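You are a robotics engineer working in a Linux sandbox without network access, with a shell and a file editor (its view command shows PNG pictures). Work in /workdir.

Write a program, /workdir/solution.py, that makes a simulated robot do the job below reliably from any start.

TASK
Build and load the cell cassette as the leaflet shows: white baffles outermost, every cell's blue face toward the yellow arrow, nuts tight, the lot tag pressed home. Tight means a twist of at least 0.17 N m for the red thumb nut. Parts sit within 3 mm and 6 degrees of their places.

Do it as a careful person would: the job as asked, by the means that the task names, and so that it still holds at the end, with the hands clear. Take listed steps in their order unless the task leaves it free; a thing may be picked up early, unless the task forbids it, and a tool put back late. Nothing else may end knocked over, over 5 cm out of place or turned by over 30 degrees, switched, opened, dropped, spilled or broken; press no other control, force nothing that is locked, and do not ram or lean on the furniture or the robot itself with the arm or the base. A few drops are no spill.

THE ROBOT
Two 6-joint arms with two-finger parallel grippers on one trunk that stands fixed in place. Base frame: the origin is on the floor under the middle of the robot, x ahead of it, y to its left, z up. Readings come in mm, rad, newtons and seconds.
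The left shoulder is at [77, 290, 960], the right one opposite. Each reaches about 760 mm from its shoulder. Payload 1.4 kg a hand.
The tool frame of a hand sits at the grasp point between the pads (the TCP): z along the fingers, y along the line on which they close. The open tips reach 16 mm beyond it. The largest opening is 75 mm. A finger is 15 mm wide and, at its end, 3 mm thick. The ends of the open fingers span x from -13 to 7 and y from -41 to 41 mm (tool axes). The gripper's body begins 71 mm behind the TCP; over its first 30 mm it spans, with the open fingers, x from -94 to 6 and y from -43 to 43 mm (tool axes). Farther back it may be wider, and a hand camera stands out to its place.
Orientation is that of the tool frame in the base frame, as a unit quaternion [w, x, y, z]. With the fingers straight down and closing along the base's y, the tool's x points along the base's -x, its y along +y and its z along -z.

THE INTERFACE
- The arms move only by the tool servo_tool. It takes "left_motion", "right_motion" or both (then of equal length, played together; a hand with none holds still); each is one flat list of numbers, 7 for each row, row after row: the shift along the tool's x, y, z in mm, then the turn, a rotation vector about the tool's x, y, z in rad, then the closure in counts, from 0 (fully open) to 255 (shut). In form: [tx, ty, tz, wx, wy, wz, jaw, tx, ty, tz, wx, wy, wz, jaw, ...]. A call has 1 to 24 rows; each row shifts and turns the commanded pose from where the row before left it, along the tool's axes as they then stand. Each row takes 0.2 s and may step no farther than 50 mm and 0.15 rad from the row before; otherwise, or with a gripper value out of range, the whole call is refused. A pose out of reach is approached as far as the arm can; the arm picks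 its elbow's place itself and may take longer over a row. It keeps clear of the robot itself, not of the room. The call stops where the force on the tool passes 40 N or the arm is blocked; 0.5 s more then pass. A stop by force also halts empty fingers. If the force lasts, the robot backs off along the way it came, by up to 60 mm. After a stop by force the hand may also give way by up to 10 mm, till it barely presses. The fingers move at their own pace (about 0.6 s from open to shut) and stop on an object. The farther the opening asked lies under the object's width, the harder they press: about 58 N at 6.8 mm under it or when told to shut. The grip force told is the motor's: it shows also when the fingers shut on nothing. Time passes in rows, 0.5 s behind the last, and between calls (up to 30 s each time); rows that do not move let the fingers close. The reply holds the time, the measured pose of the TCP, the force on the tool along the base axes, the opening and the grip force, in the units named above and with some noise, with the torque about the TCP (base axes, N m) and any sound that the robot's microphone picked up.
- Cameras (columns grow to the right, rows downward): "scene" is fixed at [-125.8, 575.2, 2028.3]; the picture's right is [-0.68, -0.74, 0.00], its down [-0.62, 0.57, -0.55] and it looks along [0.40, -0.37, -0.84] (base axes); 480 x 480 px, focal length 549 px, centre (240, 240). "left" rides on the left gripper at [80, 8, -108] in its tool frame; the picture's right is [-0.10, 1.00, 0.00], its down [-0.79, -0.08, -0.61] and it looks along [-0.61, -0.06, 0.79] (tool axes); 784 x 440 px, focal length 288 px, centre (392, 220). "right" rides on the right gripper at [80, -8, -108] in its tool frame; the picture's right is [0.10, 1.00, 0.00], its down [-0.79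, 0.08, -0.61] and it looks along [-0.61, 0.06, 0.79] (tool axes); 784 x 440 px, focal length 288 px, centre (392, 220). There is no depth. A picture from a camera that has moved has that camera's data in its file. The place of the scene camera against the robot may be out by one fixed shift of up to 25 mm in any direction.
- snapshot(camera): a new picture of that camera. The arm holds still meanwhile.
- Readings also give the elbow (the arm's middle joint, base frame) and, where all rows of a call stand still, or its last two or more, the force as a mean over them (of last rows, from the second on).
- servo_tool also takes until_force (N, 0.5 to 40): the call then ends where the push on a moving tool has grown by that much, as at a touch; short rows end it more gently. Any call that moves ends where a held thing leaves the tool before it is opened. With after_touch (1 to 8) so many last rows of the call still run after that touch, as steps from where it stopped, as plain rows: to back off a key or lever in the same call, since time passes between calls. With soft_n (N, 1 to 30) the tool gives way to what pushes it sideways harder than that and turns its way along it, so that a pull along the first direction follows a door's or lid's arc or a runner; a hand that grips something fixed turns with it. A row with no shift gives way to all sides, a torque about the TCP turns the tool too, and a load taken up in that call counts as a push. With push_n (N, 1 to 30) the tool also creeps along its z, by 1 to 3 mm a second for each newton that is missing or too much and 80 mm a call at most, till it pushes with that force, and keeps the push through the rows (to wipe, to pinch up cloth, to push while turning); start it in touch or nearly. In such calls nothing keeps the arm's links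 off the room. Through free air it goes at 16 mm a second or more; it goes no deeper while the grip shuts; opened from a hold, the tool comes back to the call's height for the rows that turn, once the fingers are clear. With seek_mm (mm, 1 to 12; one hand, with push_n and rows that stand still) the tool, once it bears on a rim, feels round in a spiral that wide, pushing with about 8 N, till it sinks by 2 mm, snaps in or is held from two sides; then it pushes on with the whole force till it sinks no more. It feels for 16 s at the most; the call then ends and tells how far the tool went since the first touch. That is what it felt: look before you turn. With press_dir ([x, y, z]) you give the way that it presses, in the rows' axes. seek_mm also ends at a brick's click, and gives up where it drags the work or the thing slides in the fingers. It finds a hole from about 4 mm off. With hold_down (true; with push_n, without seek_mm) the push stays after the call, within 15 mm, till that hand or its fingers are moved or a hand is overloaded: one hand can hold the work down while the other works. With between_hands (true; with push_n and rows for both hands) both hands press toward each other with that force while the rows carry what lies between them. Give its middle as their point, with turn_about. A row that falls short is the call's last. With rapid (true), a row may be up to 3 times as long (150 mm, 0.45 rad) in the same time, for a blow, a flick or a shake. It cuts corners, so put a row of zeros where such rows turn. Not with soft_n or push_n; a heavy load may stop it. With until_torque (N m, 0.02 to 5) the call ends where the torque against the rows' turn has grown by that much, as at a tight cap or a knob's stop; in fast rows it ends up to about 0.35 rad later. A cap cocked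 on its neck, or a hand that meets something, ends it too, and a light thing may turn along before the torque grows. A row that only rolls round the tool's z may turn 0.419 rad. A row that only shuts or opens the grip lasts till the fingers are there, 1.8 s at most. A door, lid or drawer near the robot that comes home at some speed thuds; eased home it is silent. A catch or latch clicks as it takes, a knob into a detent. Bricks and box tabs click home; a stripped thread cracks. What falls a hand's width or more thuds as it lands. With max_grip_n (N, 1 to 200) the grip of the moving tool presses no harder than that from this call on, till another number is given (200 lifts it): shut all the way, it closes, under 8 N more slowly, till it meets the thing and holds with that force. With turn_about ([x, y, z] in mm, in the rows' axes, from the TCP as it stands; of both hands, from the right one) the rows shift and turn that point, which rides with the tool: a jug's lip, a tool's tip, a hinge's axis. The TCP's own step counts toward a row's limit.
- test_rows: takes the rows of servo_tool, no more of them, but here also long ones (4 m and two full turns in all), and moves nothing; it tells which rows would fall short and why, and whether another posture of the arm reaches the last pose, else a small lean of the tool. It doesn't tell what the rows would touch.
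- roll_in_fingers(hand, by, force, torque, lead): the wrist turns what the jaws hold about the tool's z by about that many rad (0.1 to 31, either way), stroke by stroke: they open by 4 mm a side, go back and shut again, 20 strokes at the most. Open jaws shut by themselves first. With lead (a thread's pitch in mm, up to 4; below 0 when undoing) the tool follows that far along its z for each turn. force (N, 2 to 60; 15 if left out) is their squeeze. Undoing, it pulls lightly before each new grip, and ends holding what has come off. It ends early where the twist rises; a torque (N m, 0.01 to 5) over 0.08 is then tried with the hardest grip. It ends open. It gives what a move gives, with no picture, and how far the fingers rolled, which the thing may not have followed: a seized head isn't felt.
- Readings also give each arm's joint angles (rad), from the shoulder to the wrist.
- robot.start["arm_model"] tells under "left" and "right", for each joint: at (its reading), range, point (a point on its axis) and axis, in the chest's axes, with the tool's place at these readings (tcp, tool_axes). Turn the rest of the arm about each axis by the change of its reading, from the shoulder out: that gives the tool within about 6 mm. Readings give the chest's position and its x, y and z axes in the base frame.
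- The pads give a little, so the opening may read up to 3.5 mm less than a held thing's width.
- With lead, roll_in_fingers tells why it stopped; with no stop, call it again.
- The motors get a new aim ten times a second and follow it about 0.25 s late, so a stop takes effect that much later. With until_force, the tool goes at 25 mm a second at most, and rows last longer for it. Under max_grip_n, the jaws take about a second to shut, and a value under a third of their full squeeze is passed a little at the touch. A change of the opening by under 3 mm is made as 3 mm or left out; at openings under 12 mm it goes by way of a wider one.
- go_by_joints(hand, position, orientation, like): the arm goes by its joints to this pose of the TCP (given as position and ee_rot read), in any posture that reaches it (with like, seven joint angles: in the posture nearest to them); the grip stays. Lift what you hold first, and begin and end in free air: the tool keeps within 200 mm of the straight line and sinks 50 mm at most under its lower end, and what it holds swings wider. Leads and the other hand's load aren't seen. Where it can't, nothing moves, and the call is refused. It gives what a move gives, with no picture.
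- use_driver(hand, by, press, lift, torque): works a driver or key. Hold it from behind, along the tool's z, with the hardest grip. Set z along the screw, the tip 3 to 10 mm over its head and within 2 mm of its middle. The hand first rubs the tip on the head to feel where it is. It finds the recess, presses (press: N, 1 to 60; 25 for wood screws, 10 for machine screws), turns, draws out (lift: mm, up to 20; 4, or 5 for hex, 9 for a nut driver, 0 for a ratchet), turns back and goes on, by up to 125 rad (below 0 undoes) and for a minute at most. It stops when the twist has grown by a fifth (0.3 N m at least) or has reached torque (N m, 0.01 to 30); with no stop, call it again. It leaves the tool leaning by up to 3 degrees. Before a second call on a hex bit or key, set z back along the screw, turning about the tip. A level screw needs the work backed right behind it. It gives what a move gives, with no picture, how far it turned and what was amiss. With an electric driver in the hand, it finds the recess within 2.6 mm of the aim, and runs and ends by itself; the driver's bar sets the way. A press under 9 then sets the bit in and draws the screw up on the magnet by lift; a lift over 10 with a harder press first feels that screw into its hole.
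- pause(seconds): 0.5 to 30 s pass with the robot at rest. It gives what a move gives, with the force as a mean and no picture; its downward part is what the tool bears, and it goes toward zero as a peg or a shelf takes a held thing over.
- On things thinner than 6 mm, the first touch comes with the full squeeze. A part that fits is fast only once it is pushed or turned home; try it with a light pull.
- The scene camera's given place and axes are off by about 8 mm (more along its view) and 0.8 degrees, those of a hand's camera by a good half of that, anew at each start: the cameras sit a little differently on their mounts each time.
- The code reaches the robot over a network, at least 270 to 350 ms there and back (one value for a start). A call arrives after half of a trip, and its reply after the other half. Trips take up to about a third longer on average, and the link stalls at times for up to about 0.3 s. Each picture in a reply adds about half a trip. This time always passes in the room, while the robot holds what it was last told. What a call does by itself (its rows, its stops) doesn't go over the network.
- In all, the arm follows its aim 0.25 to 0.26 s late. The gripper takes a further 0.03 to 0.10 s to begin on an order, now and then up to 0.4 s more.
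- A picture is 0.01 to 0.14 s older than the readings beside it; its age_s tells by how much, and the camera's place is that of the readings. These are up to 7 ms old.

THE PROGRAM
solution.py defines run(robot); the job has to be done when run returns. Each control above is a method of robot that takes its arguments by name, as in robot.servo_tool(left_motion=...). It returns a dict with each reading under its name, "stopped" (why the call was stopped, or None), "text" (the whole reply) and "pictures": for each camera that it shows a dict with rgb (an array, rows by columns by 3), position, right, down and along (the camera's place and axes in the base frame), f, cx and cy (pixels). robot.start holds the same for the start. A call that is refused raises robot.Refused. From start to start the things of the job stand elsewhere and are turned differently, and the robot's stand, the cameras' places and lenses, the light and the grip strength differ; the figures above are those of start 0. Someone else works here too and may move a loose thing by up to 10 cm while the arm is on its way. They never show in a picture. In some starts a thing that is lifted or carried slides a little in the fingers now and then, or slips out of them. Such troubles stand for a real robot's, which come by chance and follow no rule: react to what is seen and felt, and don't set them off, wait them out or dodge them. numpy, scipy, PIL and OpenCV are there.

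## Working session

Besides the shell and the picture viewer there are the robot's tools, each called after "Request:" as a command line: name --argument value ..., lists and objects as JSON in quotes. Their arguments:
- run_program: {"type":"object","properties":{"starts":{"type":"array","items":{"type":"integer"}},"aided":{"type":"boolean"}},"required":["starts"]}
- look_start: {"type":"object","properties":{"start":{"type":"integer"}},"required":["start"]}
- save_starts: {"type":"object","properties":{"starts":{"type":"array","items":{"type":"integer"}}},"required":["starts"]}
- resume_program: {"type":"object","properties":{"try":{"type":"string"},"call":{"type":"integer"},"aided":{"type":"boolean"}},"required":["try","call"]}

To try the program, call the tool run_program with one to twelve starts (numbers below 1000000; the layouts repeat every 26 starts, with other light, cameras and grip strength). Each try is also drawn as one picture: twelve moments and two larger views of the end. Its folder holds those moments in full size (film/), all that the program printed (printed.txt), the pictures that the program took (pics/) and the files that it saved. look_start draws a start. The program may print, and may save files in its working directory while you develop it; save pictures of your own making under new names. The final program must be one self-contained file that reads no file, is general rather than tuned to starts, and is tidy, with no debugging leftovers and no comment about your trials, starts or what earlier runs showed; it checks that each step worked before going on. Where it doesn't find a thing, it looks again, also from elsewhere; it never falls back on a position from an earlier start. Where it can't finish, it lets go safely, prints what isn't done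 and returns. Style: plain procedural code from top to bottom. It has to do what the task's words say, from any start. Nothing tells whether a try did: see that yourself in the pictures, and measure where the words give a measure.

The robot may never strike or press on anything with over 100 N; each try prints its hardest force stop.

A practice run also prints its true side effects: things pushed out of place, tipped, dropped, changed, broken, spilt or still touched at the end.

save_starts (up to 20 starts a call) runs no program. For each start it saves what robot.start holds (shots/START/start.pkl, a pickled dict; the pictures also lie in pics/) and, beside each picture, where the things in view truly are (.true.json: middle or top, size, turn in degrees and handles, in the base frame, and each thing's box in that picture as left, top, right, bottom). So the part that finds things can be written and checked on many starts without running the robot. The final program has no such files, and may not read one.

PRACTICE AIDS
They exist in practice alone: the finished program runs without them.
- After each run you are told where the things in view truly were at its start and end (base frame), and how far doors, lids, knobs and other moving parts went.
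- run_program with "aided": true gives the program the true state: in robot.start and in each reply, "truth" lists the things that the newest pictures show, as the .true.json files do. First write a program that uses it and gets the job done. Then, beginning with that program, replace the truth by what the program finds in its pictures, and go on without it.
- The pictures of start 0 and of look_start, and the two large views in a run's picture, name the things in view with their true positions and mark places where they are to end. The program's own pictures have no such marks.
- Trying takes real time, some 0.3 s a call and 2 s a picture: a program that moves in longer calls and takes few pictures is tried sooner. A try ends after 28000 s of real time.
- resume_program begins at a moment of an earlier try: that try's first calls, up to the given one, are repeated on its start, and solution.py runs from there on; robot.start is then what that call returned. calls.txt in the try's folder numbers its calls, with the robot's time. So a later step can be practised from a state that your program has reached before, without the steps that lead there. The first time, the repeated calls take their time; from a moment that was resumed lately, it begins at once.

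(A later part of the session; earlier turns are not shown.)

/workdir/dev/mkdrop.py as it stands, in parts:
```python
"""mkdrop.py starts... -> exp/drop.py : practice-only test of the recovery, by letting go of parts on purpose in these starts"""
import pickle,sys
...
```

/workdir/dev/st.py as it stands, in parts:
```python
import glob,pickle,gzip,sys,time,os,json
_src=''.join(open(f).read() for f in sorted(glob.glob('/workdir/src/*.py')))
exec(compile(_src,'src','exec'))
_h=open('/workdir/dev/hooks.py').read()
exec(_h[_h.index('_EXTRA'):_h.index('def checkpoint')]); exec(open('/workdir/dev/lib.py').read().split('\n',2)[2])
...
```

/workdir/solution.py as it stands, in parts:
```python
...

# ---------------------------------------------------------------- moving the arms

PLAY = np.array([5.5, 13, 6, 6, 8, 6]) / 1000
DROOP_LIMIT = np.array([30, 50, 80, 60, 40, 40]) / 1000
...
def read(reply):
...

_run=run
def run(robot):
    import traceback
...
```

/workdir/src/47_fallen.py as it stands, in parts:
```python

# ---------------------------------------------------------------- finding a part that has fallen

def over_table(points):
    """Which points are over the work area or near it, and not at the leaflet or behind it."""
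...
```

Request:
run_program --starts '[55,66,68,69,70,71,73,76,1,20,23,25]' --aided true

```text
start 55: the program ran to its end; ended at 2271 s after 1029 calls; force stops 1, the hardest at 40 N; side effects: none; picture: runs/032_start55/film.png
truly, at the start (base frame, mm): cassette base middle [470.0, 71.0, 790.0], turned -80.0 degrees; end plate middle [619.0, 489.0, 781.0], turned -92.0 degrees; side comb middle [510.0, 291.0, 747.0], turned 1.0 degrees; end plate middle [617.0, 435.0, 781.0], turned -92.0 degrees; side comb middle [574.0, 355.0, 747.0], turned 6.0 degrees; baffle plate middle [603.0, -219.0, 780.0], turned -98.0 degrees; half-cut solar cell middle [451.0, -198.0, 780.0], turned -98.0 degrees; half-cut solar cell middle [473.0, -201.0, 780.0], turned -98.0 degrees; half-cut solar cell middle [494.0, -204.0, 780.0], turned -98.0 degrees; half-cut solar cell middle [516.0, -207.0, 780.0], turned -98.0 degrees; half-cut solar cell middle [538.0, -210.0, 780.0], turned -98.0 degrees; half-cut solar cell middle [560.0, -213.0, 780.0], turned -98.0 degrees; half-cut solar cell middle [582.0, -216.0, 780.0], turned -98.0 degrees; baffle plate middle [625.0, -222.0, 780.0], turned -98.0 degrees; locking bar middle [317.0, 347.0, 745.0], turned -85.0 degrees; red thumb nut middle [369.0, -268.0, 747.0], turned -137.0 degrees
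truly, at the end (base frame, mm): cassette base middle [469.0, 72.0, 790.0], turned -79.0 degrees; end plate middle [492.0, -54.0, 783.0], turned -79.0 degrees; side comb middle [406.0, 47.0, 801.0], turned -80.0 degrees; end plate middle [451.0, 171.0, 783.0], turned -80.0 degrees; side comb middle [537.0, 72.0, 801.0], turned 100.0 degrees; baffle plate middle [488.0, -27.0, 782.0], turned -169.0 degrees; half-cut solar cell middle [469.0, 81.0, 782.0], turned -169.0 degrees; half-cut solar cell middle [459.0, 124.0, 782.0], turned -169.0 degrees; half-cut solar cell middle [472.0, 59.0, 782.0], turned -169.0 degrees; half-cut solar cell middle [483.0, -6.0, 782.0], turned -169.0 degrees; half-cut solar cell middle [463.0, 103.0, 782.0], turned -169.0 degrees; half-cut solar cell middle [480.0, 16.0, 782.0], turned -169.0 degrees; half-cut solar cell middle [474.0, 37.0, 782.0], turned -169.0 degrees; baffle plate middle [454.0, 145.0, 782.0], turned -169.0 degrees; locking bar middle [471.0, 59.0, 821.0], turned 100.0 degrees; red thumb nut middle [492.0, -53.0, 833.0], turned -60.0 degrees
The cassette is built and loaded.

start 66: the program ran to its end; ended at 3034 s after 1405 calls; force stops 0; side effects: none; picture: runs/032_start66/film.png
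truly, at the start (base frame, mm): cassette base middle [596.0, -44.0, 790.0], turned 2.0 degrees; end plate middle [565.0, 260.0, 781.0], turned -90.0 degrees; side comb middle [489.0, 127.0, 747.0], turned 14.0 degrees; end plate middle [565.0, 206.0, 781.0], turned -90.0 degrees; side comb middle [571.0, 380.0, 747.0], turned 8.0 degrees; baffle plate middle [604.0, -348.0, 780.0], turned -73.0 degrees; half-cut solar cell middle [457.0, -393.0, 780.0], turned -73.0 degrees; half-cut solar cell middle [478.0, -387.0, 780.0], turned -73.0 degrees; half-cut solar cell middle [499.0, -380.0, 780.0], turned -73.0 degrees; half-cut solar cell middle [520.0, -374.0, 780.0], turned -73.0 degrees; half-cut solar cell middle [541.0, -367.0, 780.0], turned -73.0 degrees; half-cut solar cell middle [562.0, -361.0, 780.0], turned -73.0 degrees; half-cut solar cell middle [583.0, -354.0, 780.0], turned -73.0 degrees; baffle plate middle [625.0, -341.0, 780.0], turned -73.0 degrees; locking bar middle [408.0, -72.0, 745.0], turned -92.0 degrees; red thumb nut middle [465.0, -183.0, 747.0], turned 111.0 degrees
truly, at the end (base frame, mm): cassette base middle [528.0, -99.0, 790.0], turned 64.0 degrees; end plate middle [585.0, 15.0, 783.0], turned -116.0 degrees; side comb middle [593.0, -117.0, 801.0], turned 63.0 degrees; end plate middle [483.0, -189.0, 783.0], turned -116.0 degrees; side comb middle [474.0, -57.0, 801.0], turned -117.0 degrees; baffle plate middle [495.0, -166.0, 782.0], turned -27.0 degrees; half-cut solar cell middle [503.0, -146.0, 782.0], turned -27.0 degrees; half-cut solar cell middle [513.0, -126.0, 782.0], turned -27.0 degrees; half-cut solar cell middle [564.0, -28.0, 782.0], turned -27.0 degrees; half-cut solar cell middle [554.0, -47.0, 782.0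], turned -27.0 degrees; half-cut solar cell middle [533.0, -86.0, 782.0], turned -27.0 degrees; half-cut solar cell middle [524.0, -106.0, 782.0], turned -27.0 degrees; half-cut solar cell middle [543.0, -67.0, 782.0], turned -27.0 degrees; baffle plate middle [572.0, -8.0, 782.0], turned -27.0 degrees; locking bar middle [534.0, -86.0, 821.0], turned 64.0 degrees; red thumb nut middle [585.0, 15.0, 833.0], turned 0.0 degrees
The cassette is built and loaded.

start 68: the program ran to its end; ended at 2401 s after 1078 calls; force stops 0; side effects: none; picture: runs/032_start68/film.png
truly, at the start (base frame, mm): cassette base middle [583.0, -40.0, 790.0], turned 84.0 degrees; end plate middle [668.0, 283.0, 781.0], turned -77.0 degrees; side comb middle [573.0, 152.0, 747.0], turned 2.0 degrees; end plate middle [680.0, 230.0, 781.0], turned -77.0 degrees; side comb middle [557.0, 403.0, 747.0], turned -9.0 degrees; baffle plate middle [585.0, -304.0, 780.0], turned -54.0 degrees; half-cut solar cell middle [461.0, -395.0, 780.0], turned -54.0 degrees; half-cut solar cell middle [479.0, -382.0, 780.0], turned -54.0 degrees; half-cut solar cell middle [497.0, -369.0, 780.0], turned -54.0 degrees; half-cut solar cell middle [514.0, -356.0, 780.0], turned -54.0 degrees; half-cut solar cell middle [532.0, -343.0, 780.0], turned -54.0 degrees; half-cut solar cell middle [550.0, -330.0, 780.0], turned -54.0 degrees; half-cut solar cell middle [568.0, -317.0, 780.0], turned -54.0 degrees; baffle plate middle [603.0, -291.0, 780.0], turned -54.0 degrees; locking bar middle [439.0, -28.0, 745.0], turned 84.0 degrees; red thumb nut middle [391.0, -191.0, 747.0], turned 20.0 degrees
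truly, at the end (base frame, mm): cassette base middle [448.0, -62.0, 790.0], turned 83.0 degrees; end plate middle [463.0, 64.0, 783.0], turned -97.0 degrees; side comb middle [515.0, -58.0, 801.0], turned 83.0 degrees; end plate middle [435.0, -163.0, 783.0], turned -97.0 degrees; side comb middle [382.0, -41.0, 801.0], turned -97.0 degrees; baffle plate middle [438.0, -137.0, 782.0], turned -7.0 degrees; half-cut solar cell middle [440.0, -115.0, 782.0], turned -7.0 degrees; half-cut solar cell middle [444.0, -71.0, 782.0], turned -7.0 degrees; half-cut solar cell middle [442.0, -93.0, 782.0], turned -7.0 degrees; half-cut solar cell middle [447.0, -50.0, 782.0], turned -7.0 degrees; half-cut solar cell middle [450.0, -28.0, 782.0], turned -7.0 degrees; half-cut solar cell middle [452.0, -6.0, 782.0], turned -7.0 degrees; half-cut solar cell middle [456.0, 16.0, 782.0], turned -8.0 degrees; baffle plate middle [458.0, 38.0, 782.0], turned -7.0 degrees; locking bar middle [449.0, -48.0, 821.0], turned 83.0 degrees; red thumb nut middle [463.0, 64.0, 833.0], turned 77.0 degrees
Trying again: comb 1 is not where it was
The cassette is built and loaded.

start 69: the program ran to its end; ended at 2703 s after 1134 calls; force stops 0; side effects: none; picture: runs/032_start69/film.png
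truly, at the start (base frame, mm): cassette base middle [483.0, 75.0, 790.0], turned 92.0 degrees; end plate middle [483.0, 449.0, 781.0], turned -71.0 degrees; side comb middle [390.0, 259.0, 747.0], turned -1.0 degrees; end plate middle [500.0, 398.0, 781.0], turned -71.0 degrees; side comb middle [453.0, 329.0, 747.0], turned 180.0 degrees; baffle plate middle [536.0, -170.0, 780.0], turned -90.0 degrees; half-cut solar cell middle [382.0, -170.0, 780.0], turned -90.0 degrees; half-cut solar cell middle [404.0, -170.0, 780.0], turned -90.0 degrees; half-cut solar cell middle [426.0, -170.0, 780.0], turned -90.0 degrees; half-cut solar cell middle [448.0, -170.0, 780.0], turned -90.0 degrees; half-cut solar cell middle [470.0, -170.0, 780.0], turned -90.0 degrees; half-cut solar cell middle [492.0, -170.0, 780.0], turned -90.0 degrees; half-cut solar cell middle [514.0, -170.0, 780.0], turned -90.0 degrees; baffle plate middle [558.0, -170.0, 780.0], turned -90.0 degrees; locking bar middle [338.0, 47.0, 745.0], turned -92.0 degrees; red thumb nut middle [296.0, -135.0, 747.0], turned 35.0 degrees
truly, at the end (base frame, mm): cassette base middle [389.0, 79.0, 790.0], turned 95.0 degrees; end plate middle [398.0, -22.0, 783.0], turned -85.0 degrees; side comb middle [322.0, 87.0, 801.0], turned -86.0 degrees; end plate middle [380.0, 206.0, 783.0], turned -85.0 degrees; side comb middle [455.0, 97.0, 801.0], turned 94.0 degrees; baffle plate middle [397.0, 5.0, 782.0], turned -175.0 degrees; half-cut solar cell middle [384.0, 136.0, 782.0], turned 5.0 degrees; half-cut solar cell middle [384.0, 158.0, 782.0], turned 5.0 degrees; half-cut solar cell middle [385.0, 115.0, 782.0], turned 4.0 degrees; half-cut solar cell middle [387.0, 92.0, 782.0], turned 4.0 degrees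; half-cut solar cell middle [389.0, 70.0, 782.0], turned 5.0 degrees; half-cut solar cell middle [394.0, 26.0, 782.0], turned 4.0 degrees; half-cut solar cell middle [392.0, 49.0, 782.0], turned 5.0 degrees; baffle plate middle [384.0, 180.0, 782.0], turned -176.0 degrees; locking bar middle [388.0, 93.0, 821.0], turned -86.0 degrees; red thumb nut middle [379.0, 206.0, 833.0], turned -121.0 degrees
Trying again: comb 2 is not where it was
Trying again: out of reach
The cassette is built and loaded.

start 70: the program ran to its end; ended at 2418 s after 1046 calls; force stops 0; side effects: none; picture: runs/032_start70/film.png
truly, at the start (base frame, mm): cassette base middle [503.0, -82.0, 790.0], turned 82.0 degrees; end plate middle [527.0, 332.0, 781.0], turned -59.0 degrees; side comb middle [454.0, 134.0, 747.0], turned 4.0 degrees; end plate middle [555.0, 286.0, 781.0], turned -59.0 degrees; side comb middle [583.0, 196.0, 747.0], turned -8.0 degrees; baffle plate middle [455.0, -338.0, 780.0], turned -68.0 degrees; half-cut solar cell middle [313.0, -396.0, 780.0], turned -68.0 degrees; half-cut solar cell middle [333.0, -388.0, 780.0], turned -68.0 degrees; half-cut solar cell middle [354.0, -379.0, 780.0], turned -68.0 degrees; half-cut solar cell middle [374.0, -371.0, 780.0], turned -68.0 degrees; half-cut solar cell middle [394.0, -363.0, 780.0], turned -68.0 degrees; half-cut solar cell middle [415.0, -354.0, 780.0], turned -68.0 degrees; half-cut solar cell middle [435.0, -346.0, 780.0], turned -68.0 degrees; baffle plate middle [476.0, -330.0, 780.0], turned -68.0 degrees; locking bar middle [307.0, -51.0, 745.0], turned -87.0 degrees; red thumb nut middle [362.0, -220.0, 747.0], turned 53.0 degrees
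truly, at the end (base frame, mm): cassette base middle [504.0, -83.0, 790.0], turned 81.0 degrees; end plate middle [525.0, 43.0, 783.0], turned -99.0 degrees; side comb middle [573.0, -79.0, 801.0], turned 81.0 degrees; end plate middle [488.0, -182.0, 783.0], turned -99.0 degrees; side comb middle [441.0, -58.0, 801.0], turned -99.0 degrees; baffle plate middle [493.0, -156.0, 782.0], turned -9.0 degrees; half-cut solar cell middle [501.0, -113.0, 782.0], turned -9.0 degrees; half-cut solar cell middle [515.0, -26.0, 782.0], turned -9.0 degrees; half-cut solar cell middle [505.0, -91.0, 782.0], turned -9.0 degrees; half-cut solar cell middle [509.0, -69.0, 782.0], turned -9.0 degrees; half-cut solar cell middle [518.0, -4.0, 782.0], turned -9.0 degrees; half-cut solar cell middle [497.0, -134.0, 782.0], turned -9.0 degrees; half-cut solar cell middle [510.0, -47.0, 782.0], turned -9.0 degrees; baffle plate middle [522.0, 17.0, 782.0], turned -9.0 degrees; locking bar middle [506.0, -69.0, 821.0], turned -99.0 degrees; red thumb nut middle [488.0, -182.0, 833.0], turned -24.0 degrees
The cassette is built and loaded.

start 71: the program ran to its end; ended at 2647 s after 1194 calls; force stops 0; side effects: none; picture: runs/032_start71/film.png
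truly, at the start (base frame, mm): cassette base middle [539.0, -56.0, 790.0], turned -88.0 degrees; end plate middle [512.0, 348.0, 781.0], turned -69.0 degrees; side comb middle [519.0, 221.0, 747.0], turned -2.0 degrees; end plate middle [531.0, 297.0, 781.0], turned -69.0 degrees; side comb middle [564.0, 162.0, 747.0], turned 180.0 degrees; baffle plate middle [576.0, -307.0, 780.0], turned -82.0 degrees; half-cut solar cell middle [423.0, -328.0, 780.0], turned -82.0 degrees; half-cut solar cell middle [445.0, -325.0, 780.0], turned -82.0 degrees; half-cut solar cell middle [467.0, -322.0, 780.0], turned -82.0 degrees; half-cut solar cell middle [489.0, -319.0, 780.0], turned -82.0 degrees; half-cut solar cell middle [510.0, -316.0, 780.0], turned -82.0 degrees; half-cut solar cell middle [532.0, -313.0, 780.0], turned -82.0 degrees; half-cut solar cell middle [554.0, -310.0, 780.0], turned -82.0 degrees; baffle plate middle [597.0, -304.0, 780.0], turned -82.0 degrees; locking bar middle [380.0, 46.0, 745.0], turned -102.0 degrees; red thumb nut middle [396.0, -113.0, 747.0], turned -9.0 degrees
truly, at the end (base frame, mm): cassette base middle [443.0, 54.0, 790.0], turned 101.0 degrees; end plate middle [461.0, -46.0, 783.0], turned 101.0 degrees; side comb middle [374.0, 55.0, 801.0], turned -80.0 degrees; end plate middle [419.0, 179.0, 783.0], turned 101.0 degrees; side comb middle [506.0, 79.0, 801.0], turned 101.0 degrees; baffle plate middle [423.0, 153.0, 782.0], turned 11.0 degrees; half-cut solar cell middle [452.0, 1.0, 782.0], turned 11.0 degrees; half-cut solar cell middle [433.0, 110.0, 782.0], turned 10.0 degrees; half-cut solar cell middle [437.0, 89.0, 782.0], turned 11.0 degrees; half-cut solar cell middle [444.0, 46.0, 782.0], turned 11.0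 degrees; half-cut solar cell middle [449.0, 24.0, 782.0], turned 10.0 degrees; half-cut solar cell middle [440.0, 67.0, 782.0], turned 10.0 degrees; half-cut solar cell middle [427.0, 132.0, 782.0], turned 11.0 degrees; baffle plate middle [457.0, -19.0, 782.0], turned 11.0 degrees; locking bar middle [441.0, 68.0, 821.0], turned -79.0 degrees; red thumb nut middle [420.0, 179.0, 833.0], turned -35.0 degrees
The cassette is built and loaded.

start 73: the program ran to its end; ended at 2537 s after 1102 calls; force stops 0; side effects: none; picture: runs/032_start73/film.png
truly, at the start (base frame, mm): cassette base middle [483.0, 55.0, 790.0], turned -86.0 degrees; end plate middle [556.0, 421.0, 781.0], turned -73.0 degrees; side comb middle [555.0, 237.0, 747.0], turned -2.0 degrees; end plate middle [571.0, 369.0, 781.0], turned -73.0 degrees; side comb middle [469.0, 288.0, 747.0], turned -3.0 degrees; baffle plate middle [594.0, -235.0, 780.0], turned -75.0 degrees; half-cut solar cell middle [445.0, -275.0, 780.0], turned -75.0 degrees; half-cut solar cell middle [466.0, -269.0, 780.0], turned -75.0 degrees; half-cut solar cell middle [488.0, -264.0, 780.0], turned -75.0 degrees; half-cut solar cell middle [509.0, -258.0, 780.0], turned -75.0 degrees; half-cut solar cell middle [530.0, -252.0, 780.0], turned -75.0 degrees; half-cut solar cell middle [551.0, -246.0, 780.0], turned -75.0 degrees; half-cut solar cell middle [573.0, -241.0, 780.0], turned -75.0 degrees; baffle plate middle [615.0, -229.0, 780.0], turned -75.0 degrees; locking bar middle [357.0, 70.0, 745.0], turned -90.0 degrees; red thumb nut middle [683.0, -110.0, 747.0], turned -45.0 degrees
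truly, at the end (base frame, mm): cassette base middle [481.0, 54.0, 790.0], turned -87.0 degrees; end plate middle [475.0, 156.0, 783.0], turned -87.0 degrees; side comb middle [548.0, 47.0, 801.0], turned 93.0 degrees; end plate middle [488.0, -73.0, 783.0], turned -87.0 degrees; side comb middle [415.0, 38.0, 801.0], turned -86.0 degrees; baffle plate middle [478.0, 130.0, 782.0], turned -177.0 degrees; half-cut solar cell middle [484.0, -2.0, 782.0], turned -176.0 degrees; half-cut solar cell middle [482.0, 20.0, 782.0], turned -176.0 degrees; half-cut solar cell middle [479.0, 64.0, 782.0], turned -176.0 degrees; half-cut solar cell middle [478.0, 86.0, 782.0], turned -177.0 degrees; half-cut solar cell middle [487.0, -24.0, 782.0], turned -176.0 degrees; half-cut solar cell middle [479.0, 108.0, 782.0], turned -177.0 degrees; half-cut solar cell middle [483.0, 42.0, 782.0], turned -177.0 degrees; baffle plate middle [488.0, -46.0, 782.0], turned -177.0 degrees; locking bar middle [481.0, 41.0, 821.0], turned -87.0 degrees; red thumb nut middle [488.0, -72.0, 833.0], turned -101.0 degrees
Trying again: stopped in row 8 (right hand): the held thing left the tool; the commanded pose is now the measured one
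The cassette is built and loaded.

start 76: the program ran to its end; ended at 2549 s after 1104 calls; force stops 0; side effects: none; picture: runs/032_start76/film.png
truly, at the start (base frame, mm): cassette base middle [467.0, -16.0, 790.0], turned -83.0 degrees; end plate middle [488.0, 407.0, 781.0], turned -76.0 degrees; side comb middle [490.0, 208.0, 747.0], turned -3.0 degrees; end plate middle [501.0, 355.0, 781.0], turned -76.0 degrees; side comb middle [488.0, 257.0, 747.0], turned 3.0 degrees; baffle plate middle [519.0, -310.0, 780.0], turned -95.0 degrees; half-cut solar cell middle [365.0, -297.0, 780.0], turned -95.0 degrees; half-cut solar cell middle [387.0, -298.0, 780.0], turned -95.0 degrees; half-cut solar cell middle [409.0, -300.0, 780.0], turned -95.0 degrees; half-cut solar cell middle [431.0, -302.0, 780.0], turned -95.0 degrees; half-cut solar cell middle [453.0, -304.0, 780.0], turned -95.0 degrees; half-cut solar cell middle [475.0, -306.0, 780.0], turned -95.0 degrees; half-cut solar cell middle [497.0, -308.0, 780.0], turned -95.0 degrees; baffle plate middle [541.0, -312.0, 780.0], turned -95.0 degrees; locking bar middle [270.0, -164.0, 745.0], turned 92.0 degrees; red thumb nut middle [319.0, -195.0, 747.0], turned 5.0 degrees
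truly, at the end (base frame, mm): cassette base middle [466.0, -16.0, 790.0], turned -84.0 degrees; end plate middle [480.0, -143.0, 783.0], turned 96.0 degrees; side comb middle [534.0, -21.0, 801.0], turned 96.0 degrees; end plate middle [455.0, 85.0, 783.0], turned -84.0 degrees; side comb middle [402.0, -36.0, 801.0], turned -84.0 degrees; baffle plate middle [476.0, -116.0, 782.0], turned -173.0 degrees; half-cut solar cell middle [465.0, -7.0, 782.0], turned -174.0 degrees; half-cut solar cell middle [468.0, -29.0, 782.0], turned -174.0 degrees; half-cut solar cell middle [475.0, -94.0, 782.0], turned -173.0 degrees; half-cut solar cell middle [461.0, 37.0, 782.0], turned -174.0 degrees; half-cut solar cell middle [464.0, 15.0, 782.0], turned -174.0 degrees; half-cut solar cell middle [470.0, -51.0, 782.0], turned -174.0 degrees; half-cut solar cell middle [472.0, -73.0, 782.0], turned -174.0 degrees; baffle plate middle [458.0, 59.0, 782.0], turned -174.0 degrees; locking bar middle [467.0, -29.0, 821.0], turned 96.0 degrees; red thumb nut middle [479.0, -143.0, 833.0], turned 130.0 degrees
Trying again: out of reach
Trying again: nut 2 is not where it was
Trying again: no grip on nut 2
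The cassette is built and loaded.

start 1: the program ran to its end; ended at 1801 s after 752 calls; force stops 0; side effects: none; picture: runs/032_start1/film.png
truly, at the start (base frame, mm): cassette base middle [460.0, -27.0, 790.0], turned -88.0 degrees; end plate middle [486.0, 321.0, 781.0], turned -85.0 degrees; side comb middle [433.0, 149.0, 747.0], turned 3.0 degrees; end plate middle [491.0, 268.0, 781.0], turned -85.0 degrees; side comb middle [468.0, 203.0, 747.0], turned -3.0 degrees; baffle plate middle [551.0, -284.0, 780.0], turned -83.0 degrees; half-cut solar cell middle [398.0, -303.0, 780.0], turned -83.0 degrees; half-cut solar cell middle [420.0, -300.0, 780.0], turned -83.0 degrees; half-cut solar cell middle [442.0, -298.0, 780.0], turned -83.0 degrees; half-cut solar cell middle [464.0, -295.0, 780.0], turned -83.0 degrees; half-cut solar cell middle [486.0, -292.0, 780.0], turned -83.0 degrees; half-cut solar cell middle [507.0, -289.0, 780.0], turned -83.0 degrees; half-cut solar cell middle [529.0, -286.0, 780.0], turned -83.0 degrees; baffle plate middle [573.0, -281.0, 780.0], turned -83.0 degrees; locking bar middle [308.0, -42.0, 745.0], turned -92.0 degrees; red thumb nut middle [321.0, -206.0, 747.0], turned -70.0 degrees
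truly, at the end (base frame, mm): cassette base middle [459.0, -28.0, 790.0], turned -88.0 degrees; end plate middle [456.0, 74.0, 783.0], turned -88.0 degrees; side comb middle [526.0, -37.0, 801.0], turned 92.0 degrees; end plate middle [463.0, -155.0, 783.0], turned -88.0 degrees; side comb middle [393.0, -42.0, 801.0], turned -88.0 degrees; baffle plate middle [461.0, -128.0, 782.0], turned 2.0 degrees; half-cut solar cell middle [400.0, -305.0, 780.0], turned -84.0 degrees; half-cut solar cell middle [422.0, -303.0, 780.0], turned -83.0 degrees; half-cut solar cell middle [444.0, -307.0, 780.0], turned -83.0 degrees; half-cut solar cell middle [459.0, -40.0, 782.0], turned -178.0 degrees; half-cut solar cell middle [457.0, 4.0, 782.0], turned -178.0 degrees; half-cut solar cell middle [456.0, 26.0, 782.0], turned 2.0 degrees; half-cut solar cell middle [531.0, -293.0, 780.0], turned -84.0 degrees; baffle plate middle [456.0, 47.0, 782.0], turned 2.0 degrees; locking bar middle [460.0, -40.0, 821.0], turned -88.0 degrees; red thumb nut middle [464.0, -155.0, 839.0], turned 96.0 degrees
Trying again: let go
Trying again: let go
Trying again: let go
Trying again: let go
Trying again: let go
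Trying again: let go
Trying again: let go
The cassette is built and loaded.

start 20: the program ran to its end; ended at 2471 s after 869 calls; force stops 0; side effects: cs cell2 on the floor; picture: runs/032_start20/film.png
truly, at the start (base frame, mm): cassette base middle [478.0, 29.0, 790.0], turned -89.0 degrees; end plate middle [665.0, 414.0, 781.0], turned -84.0 degrees; side comb middle [540.0, 230.0, 747.0], turned -8.0 degrees; end plate middle [670.0, 360.0, 781.0], turned -84.0 degrees; side comb middle [576.0, 304.0, 747.0], turned 178.0 degrees; baffle plate middle [530.0, -250.0, 780.0], turned -107.0 degrees; half-cut solar cell middle [383.0, -204.0, 780.0], turned -107.0 degrees; half-cut solar cell middle [404.0, -211.0, 780.0], turned -107.0 degrees; half-cut solar cell middle [425.0, -217.0, 780.0], turned -107.0 degrees; half-cut solar cell middle [446.0, -224.0, 780.0], turned -107.0 degrees; half-cut solar cell middle [467.0, -231.0, 780.0], turned -107.0 degrees; half-cut solar cell middle [488.0, -237.0, 780.0], turned -107.0 degrees; half-cut solar cell middle [509.0, -244.0, 780.0], turned -107.0 degrees; baffle plate middle [551.0, -257.0, 780.0], turned -107.0 degrees; locking bar middle [332.0, 119.0, 745.0], turned -87.0 degrees; red thumb nut middle [652.0, -94.0, 747.0], turned -115.0 degrees
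truly, at the end (base frame, mm): cassette base middle [394.0, 105.0, 790.0], turned -92.0 degrees; end plate middle [390.0, -22.0, 783.0], turned -92.0 degrees; side comb middle [328.0, 94.0, 801.0], turned -92.0 degrees; end plate middle [398.0, 206.0, 783.0], turned -92.0 degrees; side comb middle [460.0, 90.0, 801.0], turned 88.0 degrees; baffle plate middle [467.0, -109.0, 742.0], turned 176.0 degrees; half-cut solar cell middle [318.0, -166.0, 742.0], turned -125.0 degrees; half-cut solar cell middle [404.0, -211.0, 780.0], turned -107.0 degrees; half-cut solar cell middle [387.0, -94.0, 745.0], turned -177.0 degrees; half-cut solar cell middle [467.0, -231.0, 780.0], turned -107.0 degrees; half-cut solar cell middle [486.0, -237.0, 780.0], turned -107.0 degrees; half-cut solar cell middle [507.0, -248.0, 780.0], turned -107.0 degrees; baffle plate middle [391.0, 4.0, 782.0], turned 178.0 degrees; locking bar middle [394.0, 92.0, 821.0], turned -92.0 degrees; red thumb nut middle [389.0, -22.0, 839.0], turned -164.0 degrees; red thumb nut middle [397.0, 206.0, 839.0], turned -51.0 degrees
Trying again: let go
Trying again: tag is not where it was
Trying again: let go
Trying again: let go
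Trying again: baffle 1 is not where it was
Trying again: let go
Trying again: cell 3 is not where it was
Trying again: let go
Trying again: let go
Trying again: let go
The cassette is built and loaded.

start 23: the program ran to its end; ended at 2529 s after 1004 calls; force stops 0; side effects: none; picture: runs/032_start23/film.png
truly, at the start (base frame, mm): cassette base middle [511.0, 62.0, 790.0], turned -84.0 degrees; end plate middle [525.0, 433.0, 781.0], turned -103.0 degrees; side comb middle [510.0, 249.0, 747.0], turned 0.0 degrees; end plate middle [513.0, 381.0, 781.0], turned -103.0 degrees; side comb middle [586.0, 290.0, 747.0], turned 179.0 degrees; baffle plate middle [579.0, -263.0, 780.0], turned -120.0 degrees; half-cut solar cell middle [446.0, -186.0, 780.0], turned -120.0 degrees; half-cut solar cell middle [465.0, -197.0, 780.0], turned -120.0 degrees; half-cut solar cell middle [484.0, -208.0, 780.0], turned -120.0 degrees; half-cut solar cell middle [503.0, -219.0, 780.0], turned -120.0 degrees; half-cut solar cell middle [522.0, -230.0, 780.0], turned -120.0 degrees; half-cut solar cell middle [541.0, -241.0, 780.0], turned -120.0 degrees; half-cut solar cell middle [560.0, -252.0, 780.0], turned -120.0 degrees; baffle plate middle [599.0, -273.0, 780.0], turned -120.0 degrees; locking bar middle [351.0, 45.0, 745.0], turned -92.0 degrees; red thumb nut middle [327.0, -147.0, 747.0], turned 53.0 degrees
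truly, at the end (base frame, mm): cassette base middle [400.0, 107.0, 790.0], turned -87.0 degrees; end plate middle [407.0, -20.0, 783.0], turned -87.0 degrees; side comb middle [334.0, 91.0, 801.0], turned -87.0 degrees; end plate middle [395.0, 208.0, 783.0], turned -87.0 degrees; side comb middle [468.0, 98.0, 801.0], turned 93.0 degrees; baffle plate middle [407.0, 6.0, 782.0], turned -177.0 degrees; half-cut solar cell middle [404.0, 28.0, 782.0], turned -177.0 degrees; half-cut solar cell middle [467.0, -196.0, 780.0], turned -120.0 degrees; half-cut solar cell middle [484.0, -207.0, 780.0], turned -120.0 degrees; half-cut solar cell middle [504.0, -218.0, 780.0], turned -120.0 degrees; half-cut solar cell middle [524.0, -77.0, 747.0], turned 120.0 degrees; half-cut solar cell middle [541.0, -240.0, 780.0], turned -120.0 degrees; half-cut solar cell middle [560.0, -251.0, 780.0], turned -120.0 degrees; baffle plate middle [397.0, 182.0, 782.0], turned -177.0 degrees; locking bar middle [401.0, 93.0, 821.0], turned -87.0 degrees; red thumb nut middle [395.0, 208.0, 839.0], turned -1.0 degrees
Trying again: let go
Trying again: let go
Trying again: let go
Trying again: let go
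Trying again: let go
Trying again: let go
Trying again: cell 2 is not where it was
Trying again: no grip on cell 2
Trying again: no grip on cell 2
Trying again: let go
The cassette is built and loaded.

start 25: the program ran to its end; ended at 2293 s after 863 calls; force stops 0; side effects: none; picture: runs/032_start25/film.png
truly, at the start (base frame, mm): cassette base middle [491.0, 85.0, 790.0], turned -93.0 degrees; end plate middle [520.0, 455.0, 781.0], turned -92.0 degrees; side comb middle [409.0, 296.0, 747.0], turned -2.0 degrees; end plate middle [518.0, 401.0, 781.0], turned -92.0 degrees; side comb middle [430.0, 355.0, 747.0], turned -1.0 degrees; baffle plate middle [577.0, -192.0, 780.0], turned -106.0 degrees; half-cut solar cell middle [429.0, -150.0, 780.0], turned -106.0 degrees; half-cut solar cell middle [450.0, -156.0, 780.0], turned -106.0 degrees; half-cut solar cell middle [471.0, -162.0, 780.0], turned -106.0 degrees; half-cut solar cell middle [492.0, -168.0, 780.0], turned -106.0 degrees; half-cut solar cell middle [513.0, -174.0, 780.0], turned -106.0 degrees; half-cut solar cell middle [535.0, -180.0, 780.0], turned -106.0 degrees; half-cut solar cell middle [556.0, -186.0, 780.0], turned -106.0 degrees; baffle plate middle [598.0, -198.0, 780.0], turned -106.0 degrees; locking bar middle [349.0, 67.0, 745.0], turned 83.0 degrees; red thumb nut middle [351.0, -128.0, 747.0], turned -95.0 degrees
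truly, at the end (base frame, mm): cassette base middle [392.0, 122.0, 790.0], turned -107.0 degrees; end plate middle [422.0, 219.0, 783.0], turned -107.0 degrees; side comb middle [324.0, 130.0, 801.0], turned -107.0 degrees; end plate middle [354.0, 0.0, 783.0], turned -107.0 degrees; side comb middle [452.0, 90.0, 801.0], turned 73.0 degrees; baffle plate middle [363.0, 25.0, 782.0], turned 163.0 degrees; half-cut solar cell middle [285.0, -83.0, 742.0], turned -84.0 degrees; half-cut solar cell middle [368.0, 47.0, 782.0], turned 163.0 degrees; half-cut solar cell middle [409.0, 172.0, 782.0], turned 163.0 degrees; half-cut solar cell middle [494.0, -169.0, 780.0], turned -106.0 degrees; half-cut solar cell middle [513.0, -174.0, 780.0], turned -106.0 degrees; half-cut solar cell middle [534.0, -180.0, 780.0], turned -106.0 degrees; half-cut solar cell middle [556.0, -186.0, 780.0], turned -106.0 degrees; baffle plate middle [413.0, 194.0, 782.0], turned 163.0 degrees; locking bar middle [388.0, 108.0, 821.0], turned 73.0 degrees; red thumb nut middle [354.0, 0.0, 839.0], turned -145.0 degrees
Trying again: let go
Trying again: let go
Trying again: let go
Trying again: let go
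Trying again: let go
Trying again: let go
Trying again: let go
Trying again: nut 1 is not where it was
The cassette is built and loaded.
```

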